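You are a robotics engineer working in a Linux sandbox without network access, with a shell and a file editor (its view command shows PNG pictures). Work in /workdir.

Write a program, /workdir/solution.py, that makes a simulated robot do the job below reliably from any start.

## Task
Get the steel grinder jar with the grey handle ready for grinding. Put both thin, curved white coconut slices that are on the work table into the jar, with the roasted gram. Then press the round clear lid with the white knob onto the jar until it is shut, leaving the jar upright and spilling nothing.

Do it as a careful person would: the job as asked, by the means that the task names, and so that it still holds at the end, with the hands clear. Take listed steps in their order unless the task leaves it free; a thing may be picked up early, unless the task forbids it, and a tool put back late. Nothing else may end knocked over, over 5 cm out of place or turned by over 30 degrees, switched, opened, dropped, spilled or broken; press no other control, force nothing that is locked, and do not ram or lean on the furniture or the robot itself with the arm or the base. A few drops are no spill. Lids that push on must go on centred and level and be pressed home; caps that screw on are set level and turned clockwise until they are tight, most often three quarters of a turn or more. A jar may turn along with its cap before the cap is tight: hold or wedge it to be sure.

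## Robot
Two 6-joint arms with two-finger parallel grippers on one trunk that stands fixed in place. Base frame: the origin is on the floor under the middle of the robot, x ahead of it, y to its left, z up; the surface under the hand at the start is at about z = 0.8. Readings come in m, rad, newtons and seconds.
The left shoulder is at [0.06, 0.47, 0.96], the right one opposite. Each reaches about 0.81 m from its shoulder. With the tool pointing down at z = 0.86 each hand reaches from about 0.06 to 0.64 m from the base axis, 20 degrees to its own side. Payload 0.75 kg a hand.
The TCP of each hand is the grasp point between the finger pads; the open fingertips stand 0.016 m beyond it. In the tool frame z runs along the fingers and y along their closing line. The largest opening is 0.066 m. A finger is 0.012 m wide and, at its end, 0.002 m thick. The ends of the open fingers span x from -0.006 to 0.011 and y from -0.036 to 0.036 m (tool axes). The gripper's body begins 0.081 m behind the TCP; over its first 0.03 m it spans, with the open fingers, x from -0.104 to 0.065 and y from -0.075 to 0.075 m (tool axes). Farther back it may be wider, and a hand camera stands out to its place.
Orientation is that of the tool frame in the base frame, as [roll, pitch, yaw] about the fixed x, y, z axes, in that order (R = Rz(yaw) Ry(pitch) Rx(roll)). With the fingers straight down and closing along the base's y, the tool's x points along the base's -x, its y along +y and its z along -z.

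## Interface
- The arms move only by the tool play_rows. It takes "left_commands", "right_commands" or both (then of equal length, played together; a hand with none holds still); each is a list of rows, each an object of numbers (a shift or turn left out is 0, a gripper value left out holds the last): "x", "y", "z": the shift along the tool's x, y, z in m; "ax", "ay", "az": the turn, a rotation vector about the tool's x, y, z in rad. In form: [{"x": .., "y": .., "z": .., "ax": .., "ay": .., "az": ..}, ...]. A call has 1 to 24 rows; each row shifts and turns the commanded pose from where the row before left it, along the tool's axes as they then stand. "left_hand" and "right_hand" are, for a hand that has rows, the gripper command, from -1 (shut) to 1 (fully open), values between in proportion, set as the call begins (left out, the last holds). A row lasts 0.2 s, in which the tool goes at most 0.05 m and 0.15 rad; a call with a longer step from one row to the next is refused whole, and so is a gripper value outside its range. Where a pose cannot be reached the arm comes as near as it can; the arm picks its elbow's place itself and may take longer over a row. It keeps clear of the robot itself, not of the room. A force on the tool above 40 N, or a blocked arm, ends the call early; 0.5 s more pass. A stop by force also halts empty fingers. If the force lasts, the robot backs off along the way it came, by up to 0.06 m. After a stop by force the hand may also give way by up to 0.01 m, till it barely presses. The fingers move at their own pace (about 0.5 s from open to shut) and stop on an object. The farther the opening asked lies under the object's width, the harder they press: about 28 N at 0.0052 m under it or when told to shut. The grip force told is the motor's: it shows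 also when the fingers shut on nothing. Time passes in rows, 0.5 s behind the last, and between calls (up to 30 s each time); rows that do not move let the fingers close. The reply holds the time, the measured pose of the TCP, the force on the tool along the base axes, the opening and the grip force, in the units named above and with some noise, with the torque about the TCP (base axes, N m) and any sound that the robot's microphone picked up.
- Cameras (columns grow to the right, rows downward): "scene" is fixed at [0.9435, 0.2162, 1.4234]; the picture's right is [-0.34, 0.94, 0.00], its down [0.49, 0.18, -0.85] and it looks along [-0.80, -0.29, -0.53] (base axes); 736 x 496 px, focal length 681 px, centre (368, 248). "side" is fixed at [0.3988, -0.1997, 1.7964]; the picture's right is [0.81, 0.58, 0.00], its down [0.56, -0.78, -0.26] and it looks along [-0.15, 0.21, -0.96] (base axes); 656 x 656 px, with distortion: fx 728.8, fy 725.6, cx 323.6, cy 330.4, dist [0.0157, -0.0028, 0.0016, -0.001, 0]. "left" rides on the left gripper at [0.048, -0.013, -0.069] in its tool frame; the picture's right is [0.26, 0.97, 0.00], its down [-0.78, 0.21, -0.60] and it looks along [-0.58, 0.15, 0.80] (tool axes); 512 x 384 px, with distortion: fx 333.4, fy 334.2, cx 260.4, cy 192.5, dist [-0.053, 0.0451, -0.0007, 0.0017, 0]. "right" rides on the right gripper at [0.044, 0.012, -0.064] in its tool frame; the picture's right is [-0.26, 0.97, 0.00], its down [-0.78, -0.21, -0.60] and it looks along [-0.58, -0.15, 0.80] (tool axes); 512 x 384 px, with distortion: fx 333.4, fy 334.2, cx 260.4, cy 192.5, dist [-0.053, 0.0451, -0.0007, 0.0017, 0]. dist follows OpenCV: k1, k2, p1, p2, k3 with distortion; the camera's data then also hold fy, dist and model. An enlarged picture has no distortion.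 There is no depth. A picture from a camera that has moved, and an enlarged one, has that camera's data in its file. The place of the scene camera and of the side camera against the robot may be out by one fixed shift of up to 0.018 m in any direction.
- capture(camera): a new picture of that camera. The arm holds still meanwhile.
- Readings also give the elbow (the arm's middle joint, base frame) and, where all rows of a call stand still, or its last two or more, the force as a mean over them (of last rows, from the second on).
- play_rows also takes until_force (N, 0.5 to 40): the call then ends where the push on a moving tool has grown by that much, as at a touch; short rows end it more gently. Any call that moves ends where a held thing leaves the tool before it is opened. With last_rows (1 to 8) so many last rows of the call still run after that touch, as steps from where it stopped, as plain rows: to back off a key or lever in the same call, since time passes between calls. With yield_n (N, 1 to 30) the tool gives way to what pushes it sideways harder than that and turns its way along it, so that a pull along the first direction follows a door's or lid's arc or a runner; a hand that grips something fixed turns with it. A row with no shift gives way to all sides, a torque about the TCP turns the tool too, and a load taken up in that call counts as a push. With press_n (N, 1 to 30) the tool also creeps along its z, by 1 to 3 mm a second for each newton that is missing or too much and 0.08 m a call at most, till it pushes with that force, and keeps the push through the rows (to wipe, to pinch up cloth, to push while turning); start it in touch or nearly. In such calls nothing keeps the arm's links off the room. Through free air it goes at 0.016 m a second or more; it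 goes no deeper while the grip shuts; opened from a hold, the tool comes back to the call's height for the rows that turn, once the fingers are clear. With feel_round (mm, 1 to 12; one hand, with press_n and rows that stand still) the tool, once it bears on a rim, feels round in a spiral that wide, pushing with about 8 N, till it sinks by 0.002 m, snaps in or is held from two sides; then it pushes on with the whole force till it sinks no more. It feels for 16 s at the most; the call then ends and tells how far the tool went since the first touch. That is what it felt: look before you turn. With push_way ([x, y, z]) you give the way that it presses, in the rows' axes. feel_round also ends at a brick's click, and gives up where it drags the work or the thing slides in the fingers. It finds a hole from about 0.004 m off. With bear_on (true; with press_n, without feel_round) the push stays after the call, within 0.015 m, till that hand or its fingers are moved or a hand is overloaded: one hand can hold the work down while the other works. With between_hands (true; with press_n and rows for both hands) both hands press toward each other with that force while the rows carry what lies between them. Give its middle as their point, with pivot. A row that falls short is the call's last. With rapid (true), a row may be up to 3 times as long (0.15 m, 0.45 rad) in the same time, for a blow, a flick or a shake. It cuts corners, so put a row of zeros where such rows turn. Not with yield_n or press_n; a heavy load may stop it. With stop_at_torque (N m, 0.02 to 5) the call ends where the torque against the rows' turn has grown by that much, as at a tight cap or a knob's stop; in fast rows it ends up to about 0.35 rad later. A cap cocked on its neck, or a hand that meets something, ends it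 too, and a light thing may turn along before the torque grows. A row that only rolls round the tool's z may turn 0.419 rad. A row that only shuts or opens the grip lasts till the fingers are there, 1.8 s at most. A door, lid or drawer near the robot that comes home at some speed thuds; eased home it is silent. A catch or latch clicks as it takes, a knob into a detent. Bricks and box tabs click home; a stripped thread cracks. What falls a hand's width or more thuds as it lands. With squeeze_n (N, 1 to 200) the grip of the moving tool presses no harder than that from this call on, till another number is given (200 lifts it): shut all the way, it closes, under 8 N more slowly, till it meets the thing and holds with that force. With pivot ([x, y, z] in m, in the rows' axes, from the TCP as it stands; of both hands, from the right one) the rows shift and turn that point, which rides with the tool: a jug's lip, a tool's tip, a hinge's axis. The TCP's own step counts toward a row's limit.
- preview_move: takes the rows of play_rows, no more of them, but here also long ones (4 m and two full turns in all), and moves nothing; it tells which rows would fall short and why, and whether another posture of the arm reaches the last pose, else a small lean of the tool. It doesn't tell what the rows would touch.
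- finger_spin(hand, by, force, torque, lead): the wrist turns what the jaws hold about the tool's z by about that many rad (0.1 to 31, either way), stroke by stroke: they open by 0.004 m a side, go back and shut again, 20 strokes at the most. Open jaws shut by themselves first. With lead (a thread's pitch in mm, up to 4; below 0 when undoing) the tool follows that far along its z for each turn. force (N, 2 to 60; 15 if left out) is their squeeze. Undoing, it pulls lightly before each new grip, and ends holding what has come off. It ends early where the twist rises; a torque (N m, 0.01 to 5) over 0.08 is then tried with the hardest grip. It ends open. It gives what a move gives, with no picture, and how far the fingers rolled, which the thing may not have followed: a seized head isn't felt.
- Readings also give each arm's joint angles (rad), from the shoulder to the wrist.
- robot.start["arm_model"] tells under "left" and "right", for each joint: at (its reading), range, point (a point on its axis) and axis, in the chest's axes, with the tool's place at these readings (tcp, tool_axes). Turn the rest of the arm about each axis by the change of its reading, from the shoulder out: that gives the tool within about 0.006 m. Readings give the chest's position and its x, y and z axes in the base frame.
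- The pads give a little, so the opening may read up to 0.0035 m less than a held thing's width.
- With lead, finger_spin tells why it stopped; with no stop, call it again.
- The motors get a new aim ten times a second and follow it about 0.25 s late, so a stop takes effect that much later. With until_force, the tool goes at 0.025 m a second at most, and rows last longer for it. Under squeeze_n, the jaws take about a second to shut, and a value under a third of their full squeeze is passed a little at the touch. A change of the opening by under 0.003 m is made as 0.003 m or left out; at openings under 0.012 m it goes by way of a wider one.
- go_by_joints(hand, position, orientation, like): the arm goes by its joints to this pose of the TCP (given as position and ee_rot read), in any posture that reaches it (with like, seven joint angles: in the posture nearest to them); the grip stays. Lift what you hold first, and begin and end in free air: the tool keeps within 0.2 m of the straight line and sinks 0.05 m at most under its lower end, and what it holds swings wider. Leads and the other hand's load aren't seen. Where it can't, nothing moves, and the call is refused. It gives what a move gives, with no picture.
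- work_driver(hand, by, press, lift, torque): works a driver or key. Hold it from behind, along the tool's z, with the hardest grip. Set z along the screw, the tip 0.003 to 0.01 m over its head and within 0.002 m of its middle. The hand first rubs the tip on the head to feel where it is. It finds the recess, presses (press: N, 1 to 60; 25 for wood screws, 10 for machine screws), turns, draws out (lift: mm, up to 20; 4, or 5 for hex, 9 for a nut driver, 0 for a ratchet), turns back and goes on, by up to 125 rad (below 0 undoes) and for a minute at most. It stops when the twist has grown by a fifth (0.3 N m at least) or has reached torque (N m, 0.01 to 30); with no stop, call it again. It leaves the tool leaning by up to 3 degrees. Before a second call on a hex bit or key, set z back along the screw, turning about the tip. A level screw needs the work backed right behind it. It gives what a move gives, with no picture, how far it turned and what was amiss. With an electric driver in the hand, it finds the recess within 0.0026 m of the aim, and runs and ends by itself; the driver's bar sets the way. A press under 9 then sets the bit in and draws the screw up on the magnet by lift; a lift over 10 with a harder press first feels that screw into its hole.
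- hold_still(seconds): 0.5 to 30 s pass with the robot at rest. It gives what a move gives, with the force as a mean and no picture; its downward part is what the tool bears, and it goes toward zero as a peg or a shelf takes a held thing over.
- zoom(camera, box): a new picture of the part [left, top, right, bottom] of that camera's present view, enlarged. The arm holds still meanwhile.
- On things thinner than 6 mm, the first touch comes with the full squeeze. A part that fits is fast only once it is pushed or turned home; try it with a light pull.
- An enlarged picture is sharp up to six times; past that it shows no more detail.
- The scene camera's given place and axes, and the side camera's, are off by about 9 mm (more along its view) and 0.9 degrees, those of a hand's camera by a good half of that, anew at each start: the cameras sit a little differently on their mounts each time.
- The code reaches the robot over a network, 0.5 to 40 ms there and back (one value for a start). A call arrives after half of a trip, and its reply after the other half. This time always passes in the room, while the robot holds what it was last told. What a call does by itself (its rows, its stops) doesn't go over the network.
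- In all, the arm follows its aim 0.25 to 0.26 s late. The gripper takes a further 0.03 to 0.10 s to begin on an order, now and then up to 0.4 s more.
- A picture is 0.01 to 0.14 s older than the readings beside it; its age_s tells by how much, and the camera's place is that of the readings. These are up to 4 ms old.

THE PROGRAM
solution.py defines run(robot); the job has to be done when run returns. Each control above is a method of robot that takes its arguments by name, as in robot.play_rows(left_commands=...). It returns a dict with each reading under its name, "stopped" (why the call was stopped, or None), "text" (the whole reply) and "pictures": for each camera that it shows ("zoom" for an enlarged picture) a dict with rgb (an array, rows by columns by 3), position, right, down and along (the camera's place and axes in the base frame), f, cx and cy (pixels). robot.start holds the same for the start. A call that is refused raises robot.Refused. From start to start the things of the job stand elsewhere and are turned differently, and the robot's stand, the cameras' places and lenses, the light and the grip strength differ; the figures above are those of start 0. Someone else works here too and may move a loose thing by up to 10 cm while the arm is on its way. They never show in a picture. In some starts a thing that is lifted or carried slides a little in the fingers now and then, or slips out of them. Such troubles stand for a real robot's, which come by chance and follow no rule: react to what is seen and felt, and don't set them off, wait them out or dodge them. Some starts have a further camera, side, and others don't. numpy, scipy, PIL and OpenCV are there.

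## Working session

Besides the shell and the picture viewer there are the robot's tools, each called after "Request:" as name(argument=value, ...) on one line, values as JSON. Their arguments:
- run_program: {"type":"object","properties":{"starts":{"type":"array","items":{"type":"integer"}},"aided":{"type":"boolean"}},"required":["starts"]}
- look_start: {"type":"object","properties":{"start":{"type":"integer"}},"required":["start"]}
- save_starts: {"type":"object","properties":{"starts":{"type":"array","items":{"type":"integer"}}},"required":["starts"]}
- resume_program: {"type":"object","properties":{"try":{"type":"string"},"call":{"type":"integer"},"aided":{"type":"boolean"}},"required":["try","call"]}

Start 0 reads:
t: 0.0
left_position: [0.2702, 0.1049, 1.0987]
left_ee_rot: [3.131, -0.007, 3.14]
left_wrist_force: [-0.2, 0.6, -0.4]
left_ft_torque: [-0.06, -0.04, 0.01]
left_gripper_width: 0.0659
left_finger_force: 0.0
left_joint angles: [1.047, 0.243, 0.0, 1.121, 0.002, 1.789, 1.045]
left_elbow: [0.1249, 0.357, 1.2371]
right_position: [0.2644, -0.1189, 1.0994]
right_ee_rot: [-3.133, -0.004, 3.142]
right_wrist_force: [-0.4, -0.3, -0.1]
right_ft_torque: [0.0, 0.05, 0.03]
right_gripper_width: 0.0659
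right_finger_force: 0.1
right_joint angles: [1.044, 0.183, 0.0, 1.204, 0.0, 1.763, 1.044]
right_elbow: [0.1171, -0.372, 1.244]
chest position: [0.0, 0.0001, 0.96]
chest axes: [[1.0, 0.0, 0.0], [0.0, 1.0, 0.0], [0.0, 0.0, 1.0]]
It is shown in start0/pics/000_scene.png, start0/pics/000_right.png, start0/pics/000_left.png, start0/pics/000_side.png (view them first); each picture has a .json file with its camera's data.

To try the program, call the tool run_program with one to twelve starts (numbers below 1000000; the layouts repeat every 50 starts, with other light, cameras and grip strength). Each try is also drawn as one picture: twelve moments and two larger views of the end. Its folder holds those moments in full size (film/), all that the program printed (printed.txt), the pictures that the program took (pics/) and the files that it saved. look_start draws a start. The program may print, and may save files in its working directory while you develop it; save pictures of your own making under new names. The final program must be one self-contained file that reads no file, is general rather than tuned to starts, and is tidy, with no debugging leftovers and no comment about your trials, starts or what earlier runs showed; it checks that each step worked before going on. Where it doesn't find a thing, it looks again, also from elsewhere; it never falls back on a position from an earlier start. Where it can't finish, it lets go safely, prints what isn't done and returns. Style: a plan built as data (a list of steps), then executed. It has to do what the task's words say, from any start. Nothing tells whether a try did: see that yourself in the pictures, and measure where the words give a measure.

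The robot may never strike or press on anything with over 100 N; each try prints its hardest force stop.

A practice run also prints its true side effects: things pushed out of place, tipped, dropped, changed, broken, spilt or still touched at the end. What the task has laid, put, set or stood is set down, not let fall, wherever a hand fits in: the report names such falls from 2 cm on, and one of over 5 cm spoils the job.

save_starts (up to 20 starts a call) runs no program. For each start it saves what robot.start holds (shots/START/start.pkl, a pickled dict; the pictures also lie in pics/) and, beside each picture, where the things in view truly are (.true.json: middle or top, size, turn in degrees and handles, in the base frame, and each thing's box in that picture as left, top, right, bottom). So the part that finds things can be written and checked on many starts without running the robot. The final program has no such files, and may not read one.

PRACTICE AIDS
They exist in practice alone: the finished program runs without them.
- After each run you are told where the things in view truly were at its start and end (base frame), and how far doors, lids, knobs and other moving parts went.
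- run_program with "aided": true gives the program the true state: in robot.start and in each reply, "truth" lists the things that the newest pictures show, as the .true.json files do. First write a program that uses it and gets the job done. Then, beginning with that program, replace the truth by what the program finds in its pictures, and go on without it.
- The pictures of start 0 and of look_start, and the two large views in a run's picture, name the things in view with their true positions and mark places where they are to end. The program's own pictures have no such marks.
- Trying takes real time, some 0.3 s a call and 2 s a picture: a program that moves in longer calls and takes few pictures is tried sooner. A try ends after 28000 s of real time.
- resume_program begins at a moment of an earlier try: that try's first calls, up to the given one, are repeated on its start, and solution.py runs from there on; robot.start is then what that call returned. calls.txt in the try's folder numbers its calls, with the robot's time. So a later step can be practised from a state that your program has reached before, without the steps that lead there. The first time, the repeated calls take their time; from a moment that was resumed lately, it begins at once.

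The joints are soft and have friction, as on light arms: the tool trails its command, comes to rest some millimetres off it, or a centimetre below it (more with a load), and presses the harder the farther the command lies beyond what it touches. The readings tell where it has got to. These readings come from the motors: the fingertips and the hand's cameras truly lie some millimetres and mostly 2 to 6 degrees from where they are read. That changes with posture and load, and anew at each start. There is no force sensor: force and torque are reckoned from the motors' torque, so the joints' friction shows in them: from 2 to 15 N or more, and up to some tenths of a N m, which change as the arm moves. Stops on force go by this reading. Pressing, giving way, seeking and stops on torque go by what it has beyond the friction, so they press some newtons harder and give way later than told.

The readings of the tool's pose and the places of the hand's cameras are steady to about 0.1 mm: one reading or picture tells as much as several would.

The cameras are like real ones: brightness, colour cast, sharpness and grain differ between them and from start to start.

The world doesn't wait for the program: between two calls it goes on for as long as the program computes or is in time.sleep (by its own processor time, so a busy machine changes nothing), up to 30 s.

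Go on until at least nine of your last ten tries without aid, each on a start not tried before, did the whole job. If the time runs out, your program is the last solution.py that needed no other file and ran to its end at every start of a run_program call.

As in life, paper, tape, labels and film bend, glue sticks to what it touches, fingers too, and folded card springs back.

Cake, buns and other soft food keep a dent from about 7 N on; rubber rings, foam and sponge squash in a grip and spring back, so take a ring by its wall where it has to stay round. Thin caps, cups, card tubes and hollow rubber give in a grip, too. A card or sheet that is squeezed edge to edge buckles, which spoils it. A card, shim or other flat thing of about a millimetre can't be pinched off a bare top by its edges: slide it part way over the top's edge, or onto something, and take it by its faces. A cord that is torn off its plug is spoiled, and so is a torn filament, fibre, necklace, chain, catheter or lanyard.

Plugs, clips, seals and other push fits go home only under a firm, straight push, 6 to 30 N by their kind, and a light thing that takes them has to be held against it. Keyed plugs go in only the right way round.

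```bash
cd /workdir && ls -laR . | head -50 && nproc && free -g && python3 -c "import cv2, scipy, numpy; print(cv2.__version__, scipy.__version__, numpy.__version__)"; pip list 2>/dev/null
```

```text
.:
total 16
drwxr-xr-x  4 agent agent 4096 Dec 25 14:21 .
drwxr-xr-x 22 root  root  4096 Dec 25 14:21 ..
drwxr-xr-x  2 agent agent 4096 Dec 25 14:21 pics
drwxr-xr-x  3 agent agent 4096 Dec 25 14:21 start0

./pics:
total 8
drwxr-xr-x 2 agent agent 4096 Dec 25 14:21 .
drwxr-xr-x 4 agent agent 4096 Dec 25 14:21 ..

./start0:
total 12
drwxr-xr-x 3 agent agent 4096 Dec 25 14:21 .
drwxr-xr-x 4 agent agent 4096 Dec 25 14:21 ..
drwxr-xr-x 2 agent agent 4096 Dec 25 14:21 pics

./start0/pics:
total 1764
drwxr-xr-x 2 agent agent   4096 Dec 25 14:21 .
drwxr-xr-x 3 agent agent   4096 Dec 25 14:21 ..
-rw-r--r-- 1 agent agent    275 Jan  1  1970 000_left.json
-rw-r--r-- 1 agent agent 268861 Jan  1  1970 000_left.png
-rw-r--r-- 1 agent agent    279 Jan  1  1970 000_right.json
-rw-r--r-- 1 agent agent 300111 Jan  1  1970 000_right.png
-rw-r--r-- 1 agent agent    198 Jan  1  1970 000_scene.json
-rw-r--r-- 1 agent agent 487424 Jan  1  1970 000_scene.png
-rw-r--r-- 1 agent agent    276 Jan  1  1970 000_side.json
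-rw-r--r-- 1 agent agent 719535 Jan  1  1970 000_side.png
2
               total        used        free      shared  buff/cache   available
Mem:               3           0           3           0           0           3
Swap:              0           0           0
4.12.0 1.16.1 2.3.5
```

View /workdir/start0/pics/000_scene.png

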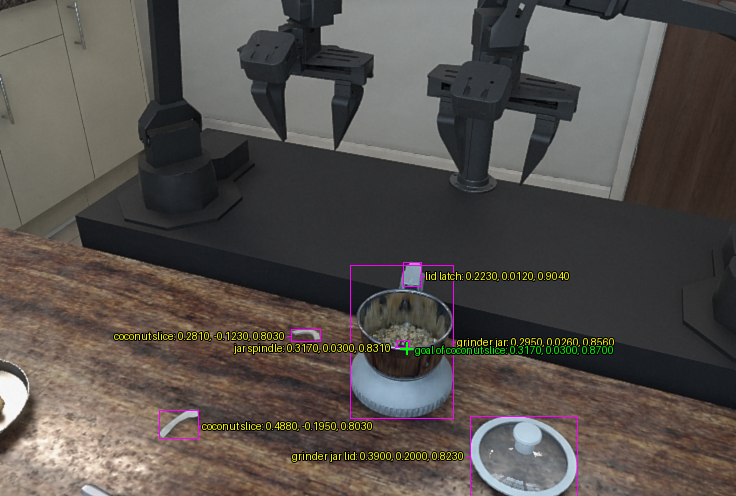

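View /workdir/start0/pics/000_side.png

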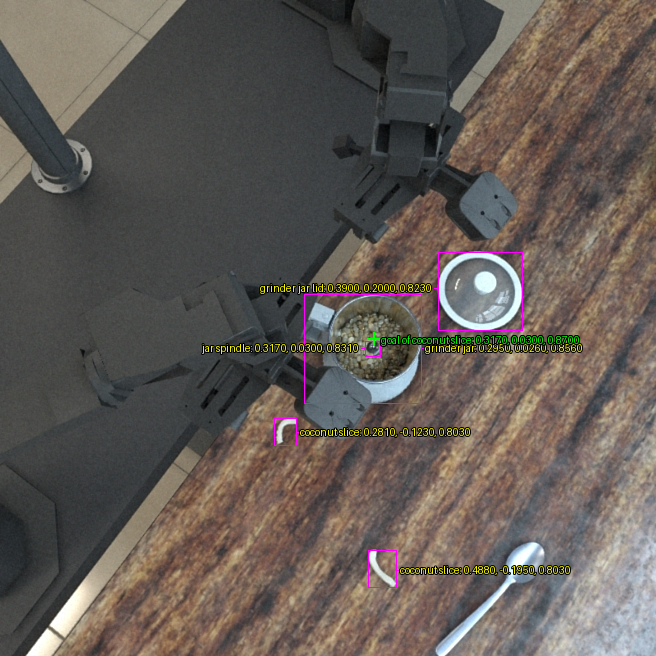

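View /workdir/start0/pics/000_left.png

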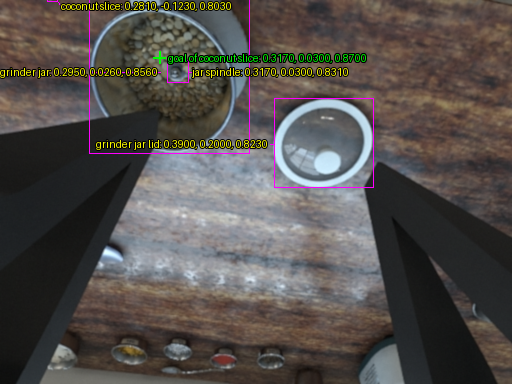

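View /workdir/start0/pics/000_right.png

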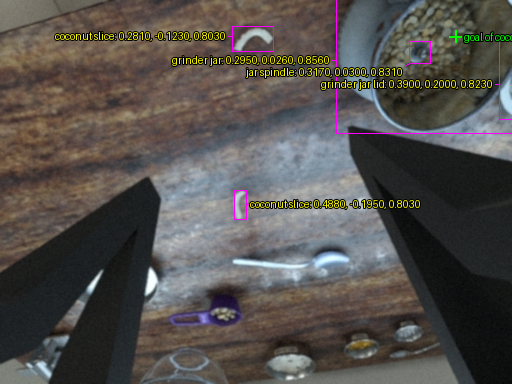

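```bash
cd /workdir && for f in start0/pics/*.json; do echo $f; cat $f; echo; done; python3 --version; python3 -m pip list 2>/dev/null; which gcc g++ cc
```

```text
start0/pics/000_left.json
{"position": [0.2226, 0.0914, 1.1686], "right": [-0.2553, 0.9668, 0.0119], "down": [0.7802, 0.1988, 0.5931], "along": [0.5711, 0.1606, -0.805], "f": 333.4, "cx": 260.4, "cy": 192.5, "fy": 334.2, "dist": [-0.053, 0.0451, -0.0007, 0.0017, 0], "model": "radial", "age_s": 0.026}
start0/pics/000_right.json
{"position": [0.2207, -0.1078, 1.1634], "right": [0.2562, 0.9666, -0.0083], "down": [0.7783, -0.2012, 0.5949], "along": [0.5733, -0.1589, -0.8038], "f": 333.4, "cx": 260.4, "cy": 192.5, "fy": 334.2, "dist": [-0.053, 0.0451, -0.0007, 0.0017, 0], "model": "radial", "age_s": 0.022}
start0/pics/000_scene.json
{"position": [0.9435, 0.2162, 1.4234], "right": [-0.3441, 0.9389, 0.0], "down": [0.4943, 0.1811, -0.8502], "along": [-0.7983, -0.2925, -0.5264], "f": 681.4, "cx": 368.0, "cy": 248.0, "age_s": 0.015}
start0/pics/000_side.json
{"position": [0.3988, -0.1997, 1.7964], "right": [0.8124, 0.5831, 0.0], "down": [0.5623, -0.7835, -0.2644], "along": [-0.1541, 0.2148, -0.9644], "f": 728.8, "cx": 323.6, "cy": 330.4, "fy": 725.6, "dist": [0.0157, -0.0028, 0.0016, -0.001, 0], "model": "radial", "age_s": 0.047}
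Python 3.13.15which: no gcc in (/usr/local/sbin:/usr/local/bin:/usr/sbin:/usr/bin:/sbin:/bin)
which: no g++ in (/usr/local/sbin:/usr/local/bin:/usr/sbin:/usr/bin:/sbin:/bin)
which: no cc in (/usr/local/sbin:/usr/local/bin:/usr/sbin:/usr/bin:/sbin:/bin)
```

Request:
save_starts(starts=[0,1,2,3,4,5,6,7,8,9,10,11,12,13,14,15,16,17,18,19])

```text
shots/0: start.pkl, pics/000_scene.true.json, pics/000_right.true.json, pics/000_left.true.json, pics/000_side.true.json
shots/1: start.pkl, pics/000_scene.true.json, pics/000_right.true.json, pics/000_left.true.json, pics/000_side.true.json
shots/2: start.pkl, pics/000_scene.true.json, pics/000_right.true.json, pics/000_left.true.json, pics/000_side.true.json
shots/3: start.pkl, pics/000_scene.true.json, pics/000_right.true.json, pics/000_left.true.json, pics/000_side.true.json
shots/4: start.pkl, pics/000_scene.true.json, pics/000_right.true.json, pics/000_left.true.json, pics/000_side.true.json
shots/5: start.pkl, pics/000_scene.true.json, pics/000_right.true.json, pics/000_left.true.json, pics/000_side.true.json
shots/6: start.pkl, pics/000_scene.true.json, pics/000_right.true.json, pics/000_left.true.json, pics/000_side.true.json
shots/7: start.pkl, pics/000_scene.true.json, pics/000_right.true.json, pics/000_left.true.json, pics/000_side.true.json
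shots/8: start.pkl, pics/000_scene.true.json, pics/000_right.true.json, pics/000_left.true.json, pics/000_side.true.json
shots/9: start.pkl, pics/000_scene.true.json, pics/000_right.true.json, pics/000_left.true.json, pics/000_side.true.json
shots/10: start.pkl, pics/000_scene.true.json, pics/000_right.true.json, pics/000_left.true.json, pics/000_side.true.json
shots/11: start.pkl, pics/000_scene.true.json, pics/000_right.true.json, pics/000_left.true.json, pics/000_side.true.json
shots/12: start.pkl, pics/000_scene.true.json, pics/000_right.true.json, pics/000_left.true.json, pics/000_side.true.json
shots/13: start.pkl, pics/000_scene.true.json, pics/000_right.true.json, pics/000_left.true.json, pics/000_side.true.json
shots/14: start.pkl, pics/000_scene.true.json, pics/000_right.true.json, pics/000_left.true.json, pics/000_side.true.json
shots/15: start.pkl, pics/000_scene.true.json, pics/000_right.true.json, pics/000_left.true.json, pics/000_side.true.json
shots/16: start.pkl, pics/000_scene.true.json, pics/000_right.true.json, pics/000_left.true.json, pics/000_side.true.json
shots/17: start.pkl, pics/000_scene.true.json, pics/000_right.true.json, pics/000_left.true.json, pics/000_side.true.json
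shots/18: start.pkl, pics/000_scene.true.json, pics/000_right.true.json, pics/000_left.true.json, pics/000_side.true.json
shots/19: start.pkl, pics/000_scene.true.json, pics/000_right.true.json, pics/000_left.true.json, pics/000_side.true.json
```

```bash
cd /workdir && cat shots/0/pics/000_scene.true.json; echo; python3 -c "
import pickle, numpy as np
s=pickle.load(open('shots/0/start.pkl','rb'))
for k,v in s.items():
    if k=='pictures':
        for c,p in v.items():
            print(c,{a:(b.shape if hasattr(b,'shape') and b.size>10 else b) for a,b in p.items()})
    else: print(k,':',v)
"
```

```text
{"time_s": 0.0, "things": [{"name": "coconut slice", "centre": [0.488, -0.195, 0.803], "size": [0.052, 0.018, 0.01], "yaw": -31.0, "tilt": 34, "foot_top_z": [0.793, 0.812], "box": [159, 410, 198, 438]}, {"name": "grinder jar", "centre": [0.295, 0.026, 0.856], "size": [0.177, 0.131, 0.112], "yaw": 11.0, "tilt": 0, "foot_top_z": [0.8, 0.912], "handles": [[0.216, 0.01, 0.855]], "box": [350, 265, 453, 418]}, {"name": "coconut slice", "centre": [0.281, -0.123, 0.803], "size": [0.043, 0.024, 0.005], "yaw": 107.0, "tilt": 8, "foot_top_z": [0.797, 0.808], "box": [291, 329, 320, 341]}, {"name": "lid latch", "centre": [0.223, 0.012, 0.904], "handles": [[0.208, 0.009, 0.903]], "moves": "slides", "axis": [0.98, 0.2, 0.0], "now": 0.0, "shut_open": [0.0, 0.009], "box": [403, 262, 421, 286]}, {"name": "jar spindle", "centre": [0.317, 0.03, 0.831], "moves": "turns", "axis": [0.0, 0.0, 1.0], "pivot": [0.317, 0.03, 0.8], "now": -0.0, "shut_open": [0.0, 360.0], "box": [397, 340, 409, 347]}, {"name": "grinder jar lid", "centre": [0.39, 0.2, 0.823], "size": [0.119, 0.119, 0.047], "yaw": -90.0, "tilt": 0, "foot_top_z": [0.8, 0.847], "handles": [[0.39, 0.2, 0.838]], "box": [470, 416, 577, 496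]}]}
stopped : None
text : t: 0.0
left_position: [0.2702, 0.1049, 1.0987]
left_ee_rot: [3.131, -0.007, 3.14]
left_wrist_force: [-0.2, 0.6, -0.4]
left_ft_torque: [-0.06, -0.04, 0.01]
left_gripper_width: 0.0659
left_finger_force: 0.0
left_joint angles: [1.047, 0.243, 0.0, 1.121, 0.002, 1.789, 1.045]
left_elbow: [0.1249, 0.357, 1.2371]
right_position: [0.2644, -0.1189, 1.0994]
right_ee_rot: [-3.133, -0.004, 3.142]
right_wrist_force: [-0.4, -0.3, -0.1]
right_ft_torque: [0.0, 0.05, 0.03]
right_gripper_width: 0.0659
right_finger_force: 0.1
right_joint angles: [1.044, 0.183, 0.0, 1.204, 0.0, 1.763, 1.044]
right_elbow: [0.1171, -0.372, 1.244]
chest position: [0.0, 0.0001, 0.96]
chest axes: [[1.0, 0.0, 0.0], [0.0, 1.0, 0.0], [0.0, 0.0, 1.0]]
t : 0.0
left_position : [0.2702, 0.1049, 1.0987]
left_ee_rot : [3.131, -0.007, 3.14]
left_wrist_force : [-0.2, 0.6, -0.4]
left_ft_torque : [-0.06, -0.04, 0.01]
left_gripper_width : 0.0659
left_finger_force : 0.0
left_joint angles : [1.047, 0.243, 0.0, 1.121, 0.002, 1.789, 1.045]
left_elbow : [0.1249, 0.357, 1.2371]
right_position : [0.2644, -0.1189, 1.0994]
right_ee_rot : [-3.133, -0.004, 3.142]
right_wrist_force : [-0.4, -0.3, -0.1]
right_ft_torque : [0.0, 0.05, 0.03]
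right_gripper_width : 0.0659
right_finger_force : 0.1
right_joint angles : [1.044, 0.183, 0.0, 1.204, 0.0, 1.763, 1.044]
right_elbow : [0.1171, -0.372, 1.244]
chest position : [0.0, 0.0001, 0.96]
chest axes : [[1.0, 0.0, 0.0], [0.0, 1.0, 0.0], [0.0, 0.0, 1.0]]
scene {'position': array([0.9435, 0.2162, 1.4234]), 'right': array([-0.3441,  0.9389,  0.    ]), 'down': array([ 0.4943,  0.1811, -0.8502]), 'along': array([-0.7983, -0.2925, -0.5264]), 'f': 681.4, 'cx': 368.0, 'cy': 248.0, 'age_s': 0.015, 'rgb': (496, 736, 3)}
right {'position': array([ 0.2207, -0.1078,  1.1634]), 'right': array([ 0.2562,  0.9666, -0.0083]), 'down': array([ 0.7783, -0.2012,  0.5949]), 'along': array([ 0.5733, -0.1589, -0.8038]), 'f': 333.4, 'cx': 260.4, 'cy': 192.5, 'fy': 334.2, 'dist': array([-0.053 ,  0.0451, -0.0007,  0.0017,  0.    ]), 'model': 'radial', 'age_s': 0.022, 'rgb': (384, 512, 3)}
left {'position': array([0.2226, 0.0914, 1.1686]), 'right': array([-0.2553,  0.9668,  0.0119]), 'down': array([0.7802, 0.1988, 0.5931]), 'along': array([ 0.5711,  0.1606, -0.805 ]), 'f': 333.4, 'cx': 260.4, 'cy': 192.5, 'fy': 334.2, 'dist': array([-0.053 ,  0.0451, -0.0007,  0.0017,  0.    ]), 'model': 'radial', 'age_s': 0.026, 'rgb': (384, 512, 3)}
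side {'position': array([ 0.3988, -0.1997,  1.7964]), 'right': array([0.8124, 0.5831, 0.    ]), 'down': array([ 0.5623, -0.7835, -0.2644]), 'along': array([-0.1541,  0.2148, -0.9644]), 'f': 728.8, 'cx': 323.6, 'cy': 330.4, 'fy': 725.6, 'dist': array([ 0.0157, -0.0028,  0.0016, -0.001 ,  0.    ]), 'model': 'radial', 'age_s': 0.047, 'rgb': (656, 656, 3)}
arm_model : {'left': {'at': [1.04755, 0.24295, 0.0, 1.12085, 0.0014, 1.78984, 1.04615], 'range': [[-3.05433, 3.05433], [-1.81514, 1.22173], [0.0, 0.0], [0.03491, 3.10669], [-3.05433, 3.05433], [-1.8326, 2.19911], [-3.05433, 3.05433]], 'point': [[0.06, 0.47, -0.048], [0.06, 0.47, 0.0], [0.06, 0.47, 0.0], [0.1249, 0.3574, 0.2769], [0.2227, 0.1879, 0.318], [0.2716, 0.1031, 0.3385], [0.2709, 0.1041, 0.2338]], 'axis': [[0.0, 0.0, -1.0], [0.8662, 0.4996, 0.0], [0.0, 0.0, 0.0], [0.8662, 0.4996, 0.0], [-0.489, 0.8477, -0.2056], [0.8664, 0.4994, -0.0014], [0.0072, -0.0097, 0.9999]], 'slides': [False, False, False, False, False, False, False], 'tcp': [0.2703, 0.105, 0.1388], 'tool_axes': [[-1.0, 0.001, 0.0064], [0.0011, 1.0, 0.0097], [-0.0064, 0.0097, -0.9999]]}, 'right': {'at': [1.04371, 0.18274, 0.0, 1.20463, -0.00052, 1.76348, 1.04318], 'range': [[-3.05433, 3.05433], [-1.81514, 1.22173], [0.0, 0.0], [0.03491, 3.10669], [-3.05433, 3.05433], [-1.8326, 2.19911], [-3.05433, 3.05433]], 'point': [[0.06, -0.47, -0.0481], [0.06, -0.47, 0.0], [0.06, -0.47, 0.0], [0.1169, -0.3723, 0.2842], [0.2158, -0.2023, 0.3207], [0.2652, -0.1173, 0.3389], [0.2648, -0.1182, 0.2342]], 'axis': [[0.0, 0.0, 1.0], [-0.8643, 0.503, 0.0], [0.0, 0.0, 0.0], [-0.8643, 0.503, 0.0], [0.4945, 0.8498, 0.1825], [-0.8643, 0.503, -0.0005], [-0.0041, -0.0081, -1.0]], 'slides': [False, False, False, False, False, False, False], 'tcp': [0.2645, -0.119, 0.1392], 'tool_axes':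 [[-1.0, 0.0003, 0.0033], [0.0002, 1.0, -0.0081], [-0.0033, -0.0081, -1.0]]}}
```

Request:
save_starts(starts=[20,21,22,23,24,25,26,27,28,29])

```text
shots/20: start.pkl, pics/000_scene.true.json, pics/000_right.true.json, pics/000_left.true.json, pics/000_side.true.json
shots/21: start.pkl, pics/000_scene.true.json, pics/000_right.true.json, pics/000_left.true.json, pics/000_side.true.json
shots/22: start.pkl, pics/000_scene.true.json, pics/000_right.true.json, pics/000_left.true.json, pics/000_side.true.json
shots/23: start.pkl, pics/000_scene.true.json, pics/000_right.true.json, pics/000_left.true.json, pics/000_side.true.json
shots/24: start.pkl, pics/000_scene.true.json, pics/000_right.true.json, pics/000_left.true.json, pics/000_side.true.json
shots/25: start.pkl, pics/000_scene.true.json, pics/000_right.true.json, pics/000_left.true.json, pics/000_side.true.json
shots/26: start.pkl, pics/000_scene.true.json, pics/000_right.true.json, pics/000_left.true.json, pics/000_side.true.json
shots/27: start.pkl, pics/000_scene.true.json, pics/000_right.true.json, pics/000_left.true.json, pics/000_side.true.json
shots/28: start.pkl, pics/000_scene.true.json, pics/000_right.true.json, pics/000_left.true.json, pics/000_side.true.json
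shots/29: start.pkl, pics/000_scene.true.json, pics/000_right.true.json, pics/000_left.true.json, pics/000_side.true.json
```

```bash
cd /workdir && mkdir -p dev && cat > dev/mont.py <<'E'
import pickle, numpy as np, cv2, json, sys, os
def load(i): return pickle.load(open(f'/workdir/shots/{i}/start.pkl','rb'))
def truth(i):
    out={}
    L=[]
    for c in ['scene','side','left','right']:
        f=f'/workdir/shots/{i}/pics/000_{c}.true.json'
        if os.path.exists(f):
            for t in json.load(open(f))['things']:
                if not any(u['name']==t['name'] and u['centre']==t['centre'] for u in L): L.append(t)
    return L
def grid(ims,cols,sc=1.0):
    ims=[cv2.resize(a,None,fx=sc,fy=sc,interpolation=cv2.INTER_AREA if sc<1 else cv2.INTER_CUBIC) if sc!=1 else a for a in ims]
    h=max(a.shape[0] for a in ims); w=max(a.shape[1] for a in ims)
    rows=(len(ims)+cols-1)//cols
    M=np.zeros((rows*h,cols*w,3),np.uint8)
    for k,a in enumerate(ims):
        r,c=divmod(k,cols); M[r*h:r*h+a.shape[0],c*w:c*w+a.shape[1]]=a
    return M
def save(n,a): cv2.imwrite(n,cv2.cvtColor(a,cv2.COLOR_RGB2BGR))
if __name__=='__main__':
    for i in range(30):
        s=load(i); T=truth(i)
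        print(i,list(s['pictures']), np.round(s['pictures']['scene']['position'],2), s['pictures']['scene']['f'], 'L',s['left_position'],'chest',s['chest position'])
        for t in T:
            if t['name'] in('jar spindle','lid latch') : print('     ',t['name'],t['centre'],t.get('axis')); continue
            print('     ',t['name'],t['centre'],t.get('size'),t.get('yaw'),t.get('tilt'),t.get('foot_top_z'))
E
python3 dev/mont.py | head -100
python3 - <<'E'
import sys; sys.path.insert(0,'/workdir/dev')
from mont import *
for k in range(2):
    ims=[]
    for i in range(k*12,k*12+12):
        a=load(i)['pictures']['scene']['rgb'].copy(); cv2.putText(a,str(i),(10,40),0,1.2,(255,255,0),3); ims.append(a)
    save(f'/workdir/dev/m_scene{k}.png',grid(ims,3,0.8))
E
```

```text
0 ['scene', 'right', 'left', 'side'] [0.94 0.22 1.42] 681.4 L [0.2702, 0.1049, 1.0987] chest [0.0, 0.0001, 0.96]
      coconut slice [0.488, -0.195, 0.803] [0.052, 0.018, 0.01] -31.0 34 [0.793, 0.812]
      grinder jar [0.295, 0.026, 0.856] [0.177, 0.131, 0.112] 11.0 0 [0.8, 0.912]
      coconut slice [0.281, -0.123, 0.803] [0.043, 0.024, 0.005] 107.0 8 [0.797, 0.808]
      lid latch [0.223, 0.012, 0.904] [0.98, 0.2, 0.0]
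      jar spindle [0.317, 0.03, 0.831] [0.0, 0.0, 1.0]
      grinder jar lid [0.39, 0.2, 0.823] [0.119, 0.119, 0.047] -90.0 0 [0.8, 0.847]
1 ['scene', 'right', 'left', 'side'] [ 1.   -0.24  1.73] 681.4 L [0.3098, 0.1722, 1.1368] chest [0.0002, 0.0, 0.9599]
      coconut slice [0.4, -0.024, 0.803] [0.052, 0.018, 0.01] 178.0 34 [0.793, 0.812]
      grinder jar [0.386, 0.095, 0.856] [0.177, 0.131, 0.112] -170.0 0 [0.8, 0.912]
      coconut slice [0.29, -0.095, 0.803] [0.043, 0.024, 0.005] -27.0 8 [0.797, 0.808]
      lid latch [0.458, 0.106, 0.904] [-0.99, -0.17, 0.0]
      jar spindle [0.363, 0.091, 0.831] [0.0, 0.0, 1.0]
      grinder jar lid [0.39, 0.25, 0.823] [0.119, 0.119, 0.047] -90.0 0 [0.8, 0.847]
      tablespoon [0.621, -0.095, 0.809] [0.19, 0.04, 0.018] -101.0 0 [0.8, 0.818]
2 ['scene', 'right', 'left', 'side'] [0.84 0.04 1.51] 635.1 L [0.2638, 0.1218, 1.1398] chest [-0.0002, -0.0001, 0.9599]
      coconut slice [0.428, -0.155, 0.803] [0.052, 0.018, 0.01] -58.0 34 [0.793, 0.812]
      grinder jar [0.387, 0.001, 0.856] [0.177, 0.131, 0.112] 178.0 0 [0.8, 0.912]
      coconut slice [0.305, -0.11, 0.803] [0.043, 0.024, 0.005] -114.0 8 [0.797, 0.808]
      lid latch [0.46, -0.002, 0.904] [-1.0, 0.04, 0.0]
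      jar spindle [0.364, 0.002, 0.831] [0.0, 0.0, 1.0]
      grinder jar lid [0.39, 0.15, 0.823] [0.119, 0.119, 0.047] -90.0 0 [0.8, 0.847]
3 ['scene', 'right', 'left', 'side'] [-0.2  -0.4   1.41] 681.4 L [0.2716, 0.1036, 1.0989] chest [-0.0002, 0.0, 0.9601]
      coconut slice [0.434, -0.074, 0.803] [0.052, 0.018, 0.01] -121.0 34 [0.793, 0.812]
      grinder jar [0.346, 0.043, 0.856] [0.177, 0.131, 0.112] -177.0 0 [0.8, 0.912]
      coconut slice [0.372, -0.153, 0.803] [0.043, 0.024, 0.005] 51.0 8 [0.797, 0.808]
      lid latch [0.419, 0.046, 0.904] [-1.0, -0.05, 0.0]
      jar spindle [0.323, 0.042, 0.831] [0.0, 0.0, 1.0]
      grinder jar lid [0.44, 0.2, 0.823] [0.119, 0.119, 0.047] -90.0 0 [0.8, 0.847]
4 ['scene', 'right', 'left', 'side'] [0.65 0.28 1.61] 602.6 L [0.2708, 0.1045, 1.0986] chest [0.0001, -0.0001, 0.9598]
      coconut slice [0.469, -0.041, 0.803] [0.052, 0.018, 0.01] -49.0 34 [0.793, 0.812]
      grinder jar [0.291, 0.013, 0.856] [0.177, 0.131, 0.112] 177.0 0 [0.8, 0.912]
      coconut slice [0.25, -0.143, 0.803] [0.043, 0.024, 0.005] -125.0 8 [0.797, 0.808]
      lid latch [0.364, 0.009, 0.904] [-1.0, 0.04, 0.0]
      jar spindle [0.268, 0.014, 0.831] [0.0, 0.0, 1.0]
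      grinder jar lid [0.39, 0.2, 0.823] [0.119, 0.119, 0.047] -90.0 0 [0.8, 0.847]
5 ['scene', 'right', 'left', 'side'] [0.56 0.51 1.54] 681.4 L [0.2878, 0.2068, 1.1268] chest [0.0001, 0.0001, 0.9598]
      coconut slice [0.478, -0.08, 0.803] [0.052, 0.018, 0.01] 108.0 34 [0.793, 0.812]
      grinder jar [0.383, 0.1, 0.856] [0.177, 0.131, 0.112] 180.0 0 [0.8, 0.912]
      coconut slice [0.42, -0.163, 0.803] [0.043, 0.024, 0.005] -75.0 8 [0.797, 0.808]
      lid latch [0.456, 0.1, 0.904] [-1.0, 0.0, 0.0]
      jar spindle [0.36, 0.1, 0.831] [0.0, 0.0, 1.0]
      grinder jar lid [0.44, 0.25, 0.823] [0.119, 0.119, 0.047] -90.0 0 [0.8, 0.847]
6 ['scene', 'right', 'left', 'side'] [0.72 0.39 1.49] 622.5 L [0.2618, 0.1252, 1.0991] chest [0.0, 0.0002, 0.9599]
      coconut slice [0.444, -0.089, 0.803] [0.052, 0.018, 0.01] -71.0 34 [0.793, 0.812]
      grinder jar [0.383, 0.05, 0.856] [0.177, 0.131, 0.112] 180.0 0 [0.8, 0.912]
      coconut slice [0.284, -0.122, 0.803] [0.043, 0.024, 0.005] -26.0 8 [0.797, 0.808]
      lid latch [0.456, 0.049, 0.904] [-1.0, 0.0, 0.0]
      jar spindle [0.36, 0.05, 0.831] [0.0, 0.0, 1.0]
      grinder jar lid [0.44, 0.2, 0.823] [0.119, 0.119, 0.047] -90.0 0 [0.8, 0.847]
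7 ['scene', 'right', 'left', 'side'] [0.82 0.35 1.63] 632.6 L [0.3003, 0.47, 1.1581] chest [0.0001, -0.0001, 0.96]
      coconut slice [0.358, -0.285, 0.803] [0.052, 0.018, 0.01] 119.0 34 [0.793, 0.812]
      grinder jar [0.356, -0.056, 0.856] [0.177, 0.131, 0.112] -61.0 0 [0.8, 0.912]
      coconut slice [0.253, -0.26, 0.803] [0.043, 0.024, 0.005] -8.0 8 [0.797, 0.808]
      lid latch [0.32, 0.008, 0.904] [0.49, -0.87, 0.0]
      jar spindle [0.367, -0.076, 0.831] [0.0, 0.0, 1.0]
      steel bowl [0.565, 0.5, 0.828] [0.116, 0.116, 0.055] -90.0 0 [0.8, 0.855]
      kitchen scale tare button [0.517, 0.656, 0.819] None None None None
8 ['scene', 'right', 'left', 'side'] [0.61 0.38 1.63] 681.4 L [0.2669, 0.114, 1.0987] chest [0.0, -0.0002, 0.9599]
      coconut slice [0.425, -0.105, 0.803] [0.052, 0.018, 0.01] -178.0 34 [0.793, 0.812]
      grinder jar [0.35, -0.005, 0.856] [0.177, 0.131, 0.112] -175.0 0 [0.8, 0.912]
      coconut slice [0.513, -0.165, 0.803] [0.043, 0.024, 0.005] 75.0 8 [0.797, 0.808]
      lid latch [0.423, 0.0, 0.904] [-1.0, -0.08, 0.0]
      jar spindle [0.327, -0.007, 0.831] [0.0, 0.0, 1.0]
      grinder jar lid [0.44, 0.15, 0.823] [0.119, 0.119, 0.047] -90.0 0 [0.8, 0.847]
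9 ['scene', 'right', 'left', 'side'] [ 0.74 -0.52  1.88] 681.4 L [0.3116, 0.1685, 1.0991] chest [-0.0001, 0.0, 0.9602]
      coconut slice [0.488, -0.102, 0.803] [0.052, 0.018, 0.01] 47.0 34 [0.793, 0.812]
      grinder jar [0.401, 0.091, 0.856] [0.177, 0.131, 0.112] 177.0 0 [0.8, 0.912]
      coconut slice [0.378, -0.19, 0.803] [0.043, 0.024, 0.005] 178.0 8 [0.797, 0.808]
      lid latch [0.474, 0.086, 0.904] [-1.0, 0.05, 0.0]
      jar spindle [0.378, 0.092, 0.831] [0.0, 0.0, 1.0]
      grinder jar lid [0.44, 0.25, 0.823] [0.119, 0.119, 0.047] -90.0 0 [0.8, 0.847]
10 ['scene', 'right', 'left', 'side'] [0.79 0.26 1.59] 624.5 L [0.2617, 0.1258, 1.123] chest [-0.0001, 0.0001, 0.9599]
      coconut slice [0.519, -0.123, 0.803] [0.052, 0.018, 0.01] -166.0 34 [0.793, 0.812]
      grinder jar [0.333, 0.05, 0.856] [0.177, 0.131, 0.112] 180.0 0 [0.8, 0.912]
      coconut slice [0.367, -0.072, 0.803] [0.043, 0.024, 0.005] 58.0 8 [0.797, 0.808]
      lid latch [0.406, 0.049, 0.904] [-1.0, 0.0, 0.0]
      jar spindle [0.31, 0.05, 0.831] [0.0, 0.0, 1.0]
      grinder jar lid [0.39, 0.2, 0.823] [0.119, 0.119, 0.047] -90.0 0 [0.8, 0.847]
      dough ball [0.549, -0.486, 0.816] None None None None
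      small steel plate [0.575, -0.45, 0.809] [0.17, 0.166, 0.019] -90.0 0 [0.8, 0.819]
      dough ball [0.555, -0.41, 0.816] None None None None
11 ['scene', 'right', 'left', 'side'] [-0.14 -0.55  1.43] 681.4 L [0.2681, 0.1114, 1.0987] chest [-0.0, 0.0, 0.9601]
      coconut slice [0.378, -0.192, 0.803] [0.052, 0.018, 0.01] 108.0 34 [0.793, 0.812]
      grinder jar [0.305, 0.043, 0.856] [0.177, 0.131, 0.112] -177.0 0 [0.8, 0.912]
      coconut slice [0.351, -0.085, 0.803] [0.043, 0.024, 0.005] 98.0 8 [0.797, 0.808]
      lid latch [0.378, 0.046, 0.904] [-1.0, -0.05, 0.0]
      jar spindle [0.282, 0.042, 0.831] [0.0, 0.0, 1.0]
      grinder jar lid [0.39, 0.2, 0.823] [0.119, 0.119, 0.047] -90.0 0 [0.8, 0.847]
12 ['scene', 'right', 'left', 'side'] [ 0.74 -0.42  1.47] 546.9 L [0.3106, 0.171, 1.1314] chest [-0.0, 0.0, 0.9599]
      coconut slice [0.45, -0.175, 0.803] [0.052, 0.018, 0.01] 77.0 34 [0.793, 0.812]
      grinder jar [0.457, 0.073, 0.856] [0.177, 0.131, 0.112] -166.0 0 [0.8, 0.912]
      coconut slice [0.33, -0.119, 0.803] [0.043, 0.024, 0.005] -86.0 8 [0.797, 0.808]
      lid latch [0.528, 0.09, 0.904] [-0.97, -0.24, 0.0]
      grinder jar lid [0.39, 0.25, 0.823] [0.119, 0.119, 0.047] -90.0 0 [0.8, 0.847]
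      jar spindle [0.435, 0.068, 0.831] [0.0, 0.0, 1.0]
13 ['scene', 'right', 'left', 'side'] [ 0.64 -0.33  1.6 ] 531.2 L [0.2668, 0.1143, 1.0989] chest [-0.0001, 0.0001, 0.9599]
      coconut slice [0.399, -0.2, 0.803] [0.052, 0.018, 0.01] -19.0 34 [0.793, 0.812]
      grinder jar [0.345, 0.03, 0.856] [0.177, 0.131, 0.112] 176.0 0 [0.8, 0.912]
      coconut slice [0.458, -0.082, 0.803] [0.043, 0.024, 0.005] 77.0 8 [0.797, 0.808]Traceback (most recent call last):
  File "/workdir/dev/mont.py", line 27, in <module>
    print('     ',t['name'],t['centre'],t.get('size'),t.get('yaw'),t.get('tilt'),t.get('foot_top_z'))
    ~~~~~^^^^^^^^^^^^^^^^^^^^^^^^^^^^^^^^^^^^^^^^^^^^^^^^^^^^^^^^^^^^^^^^^^^^^^^^^^^^^^^^^^^^^^^^^^^^
BrokenPipeError: [Errno 32] Broken pipe
```

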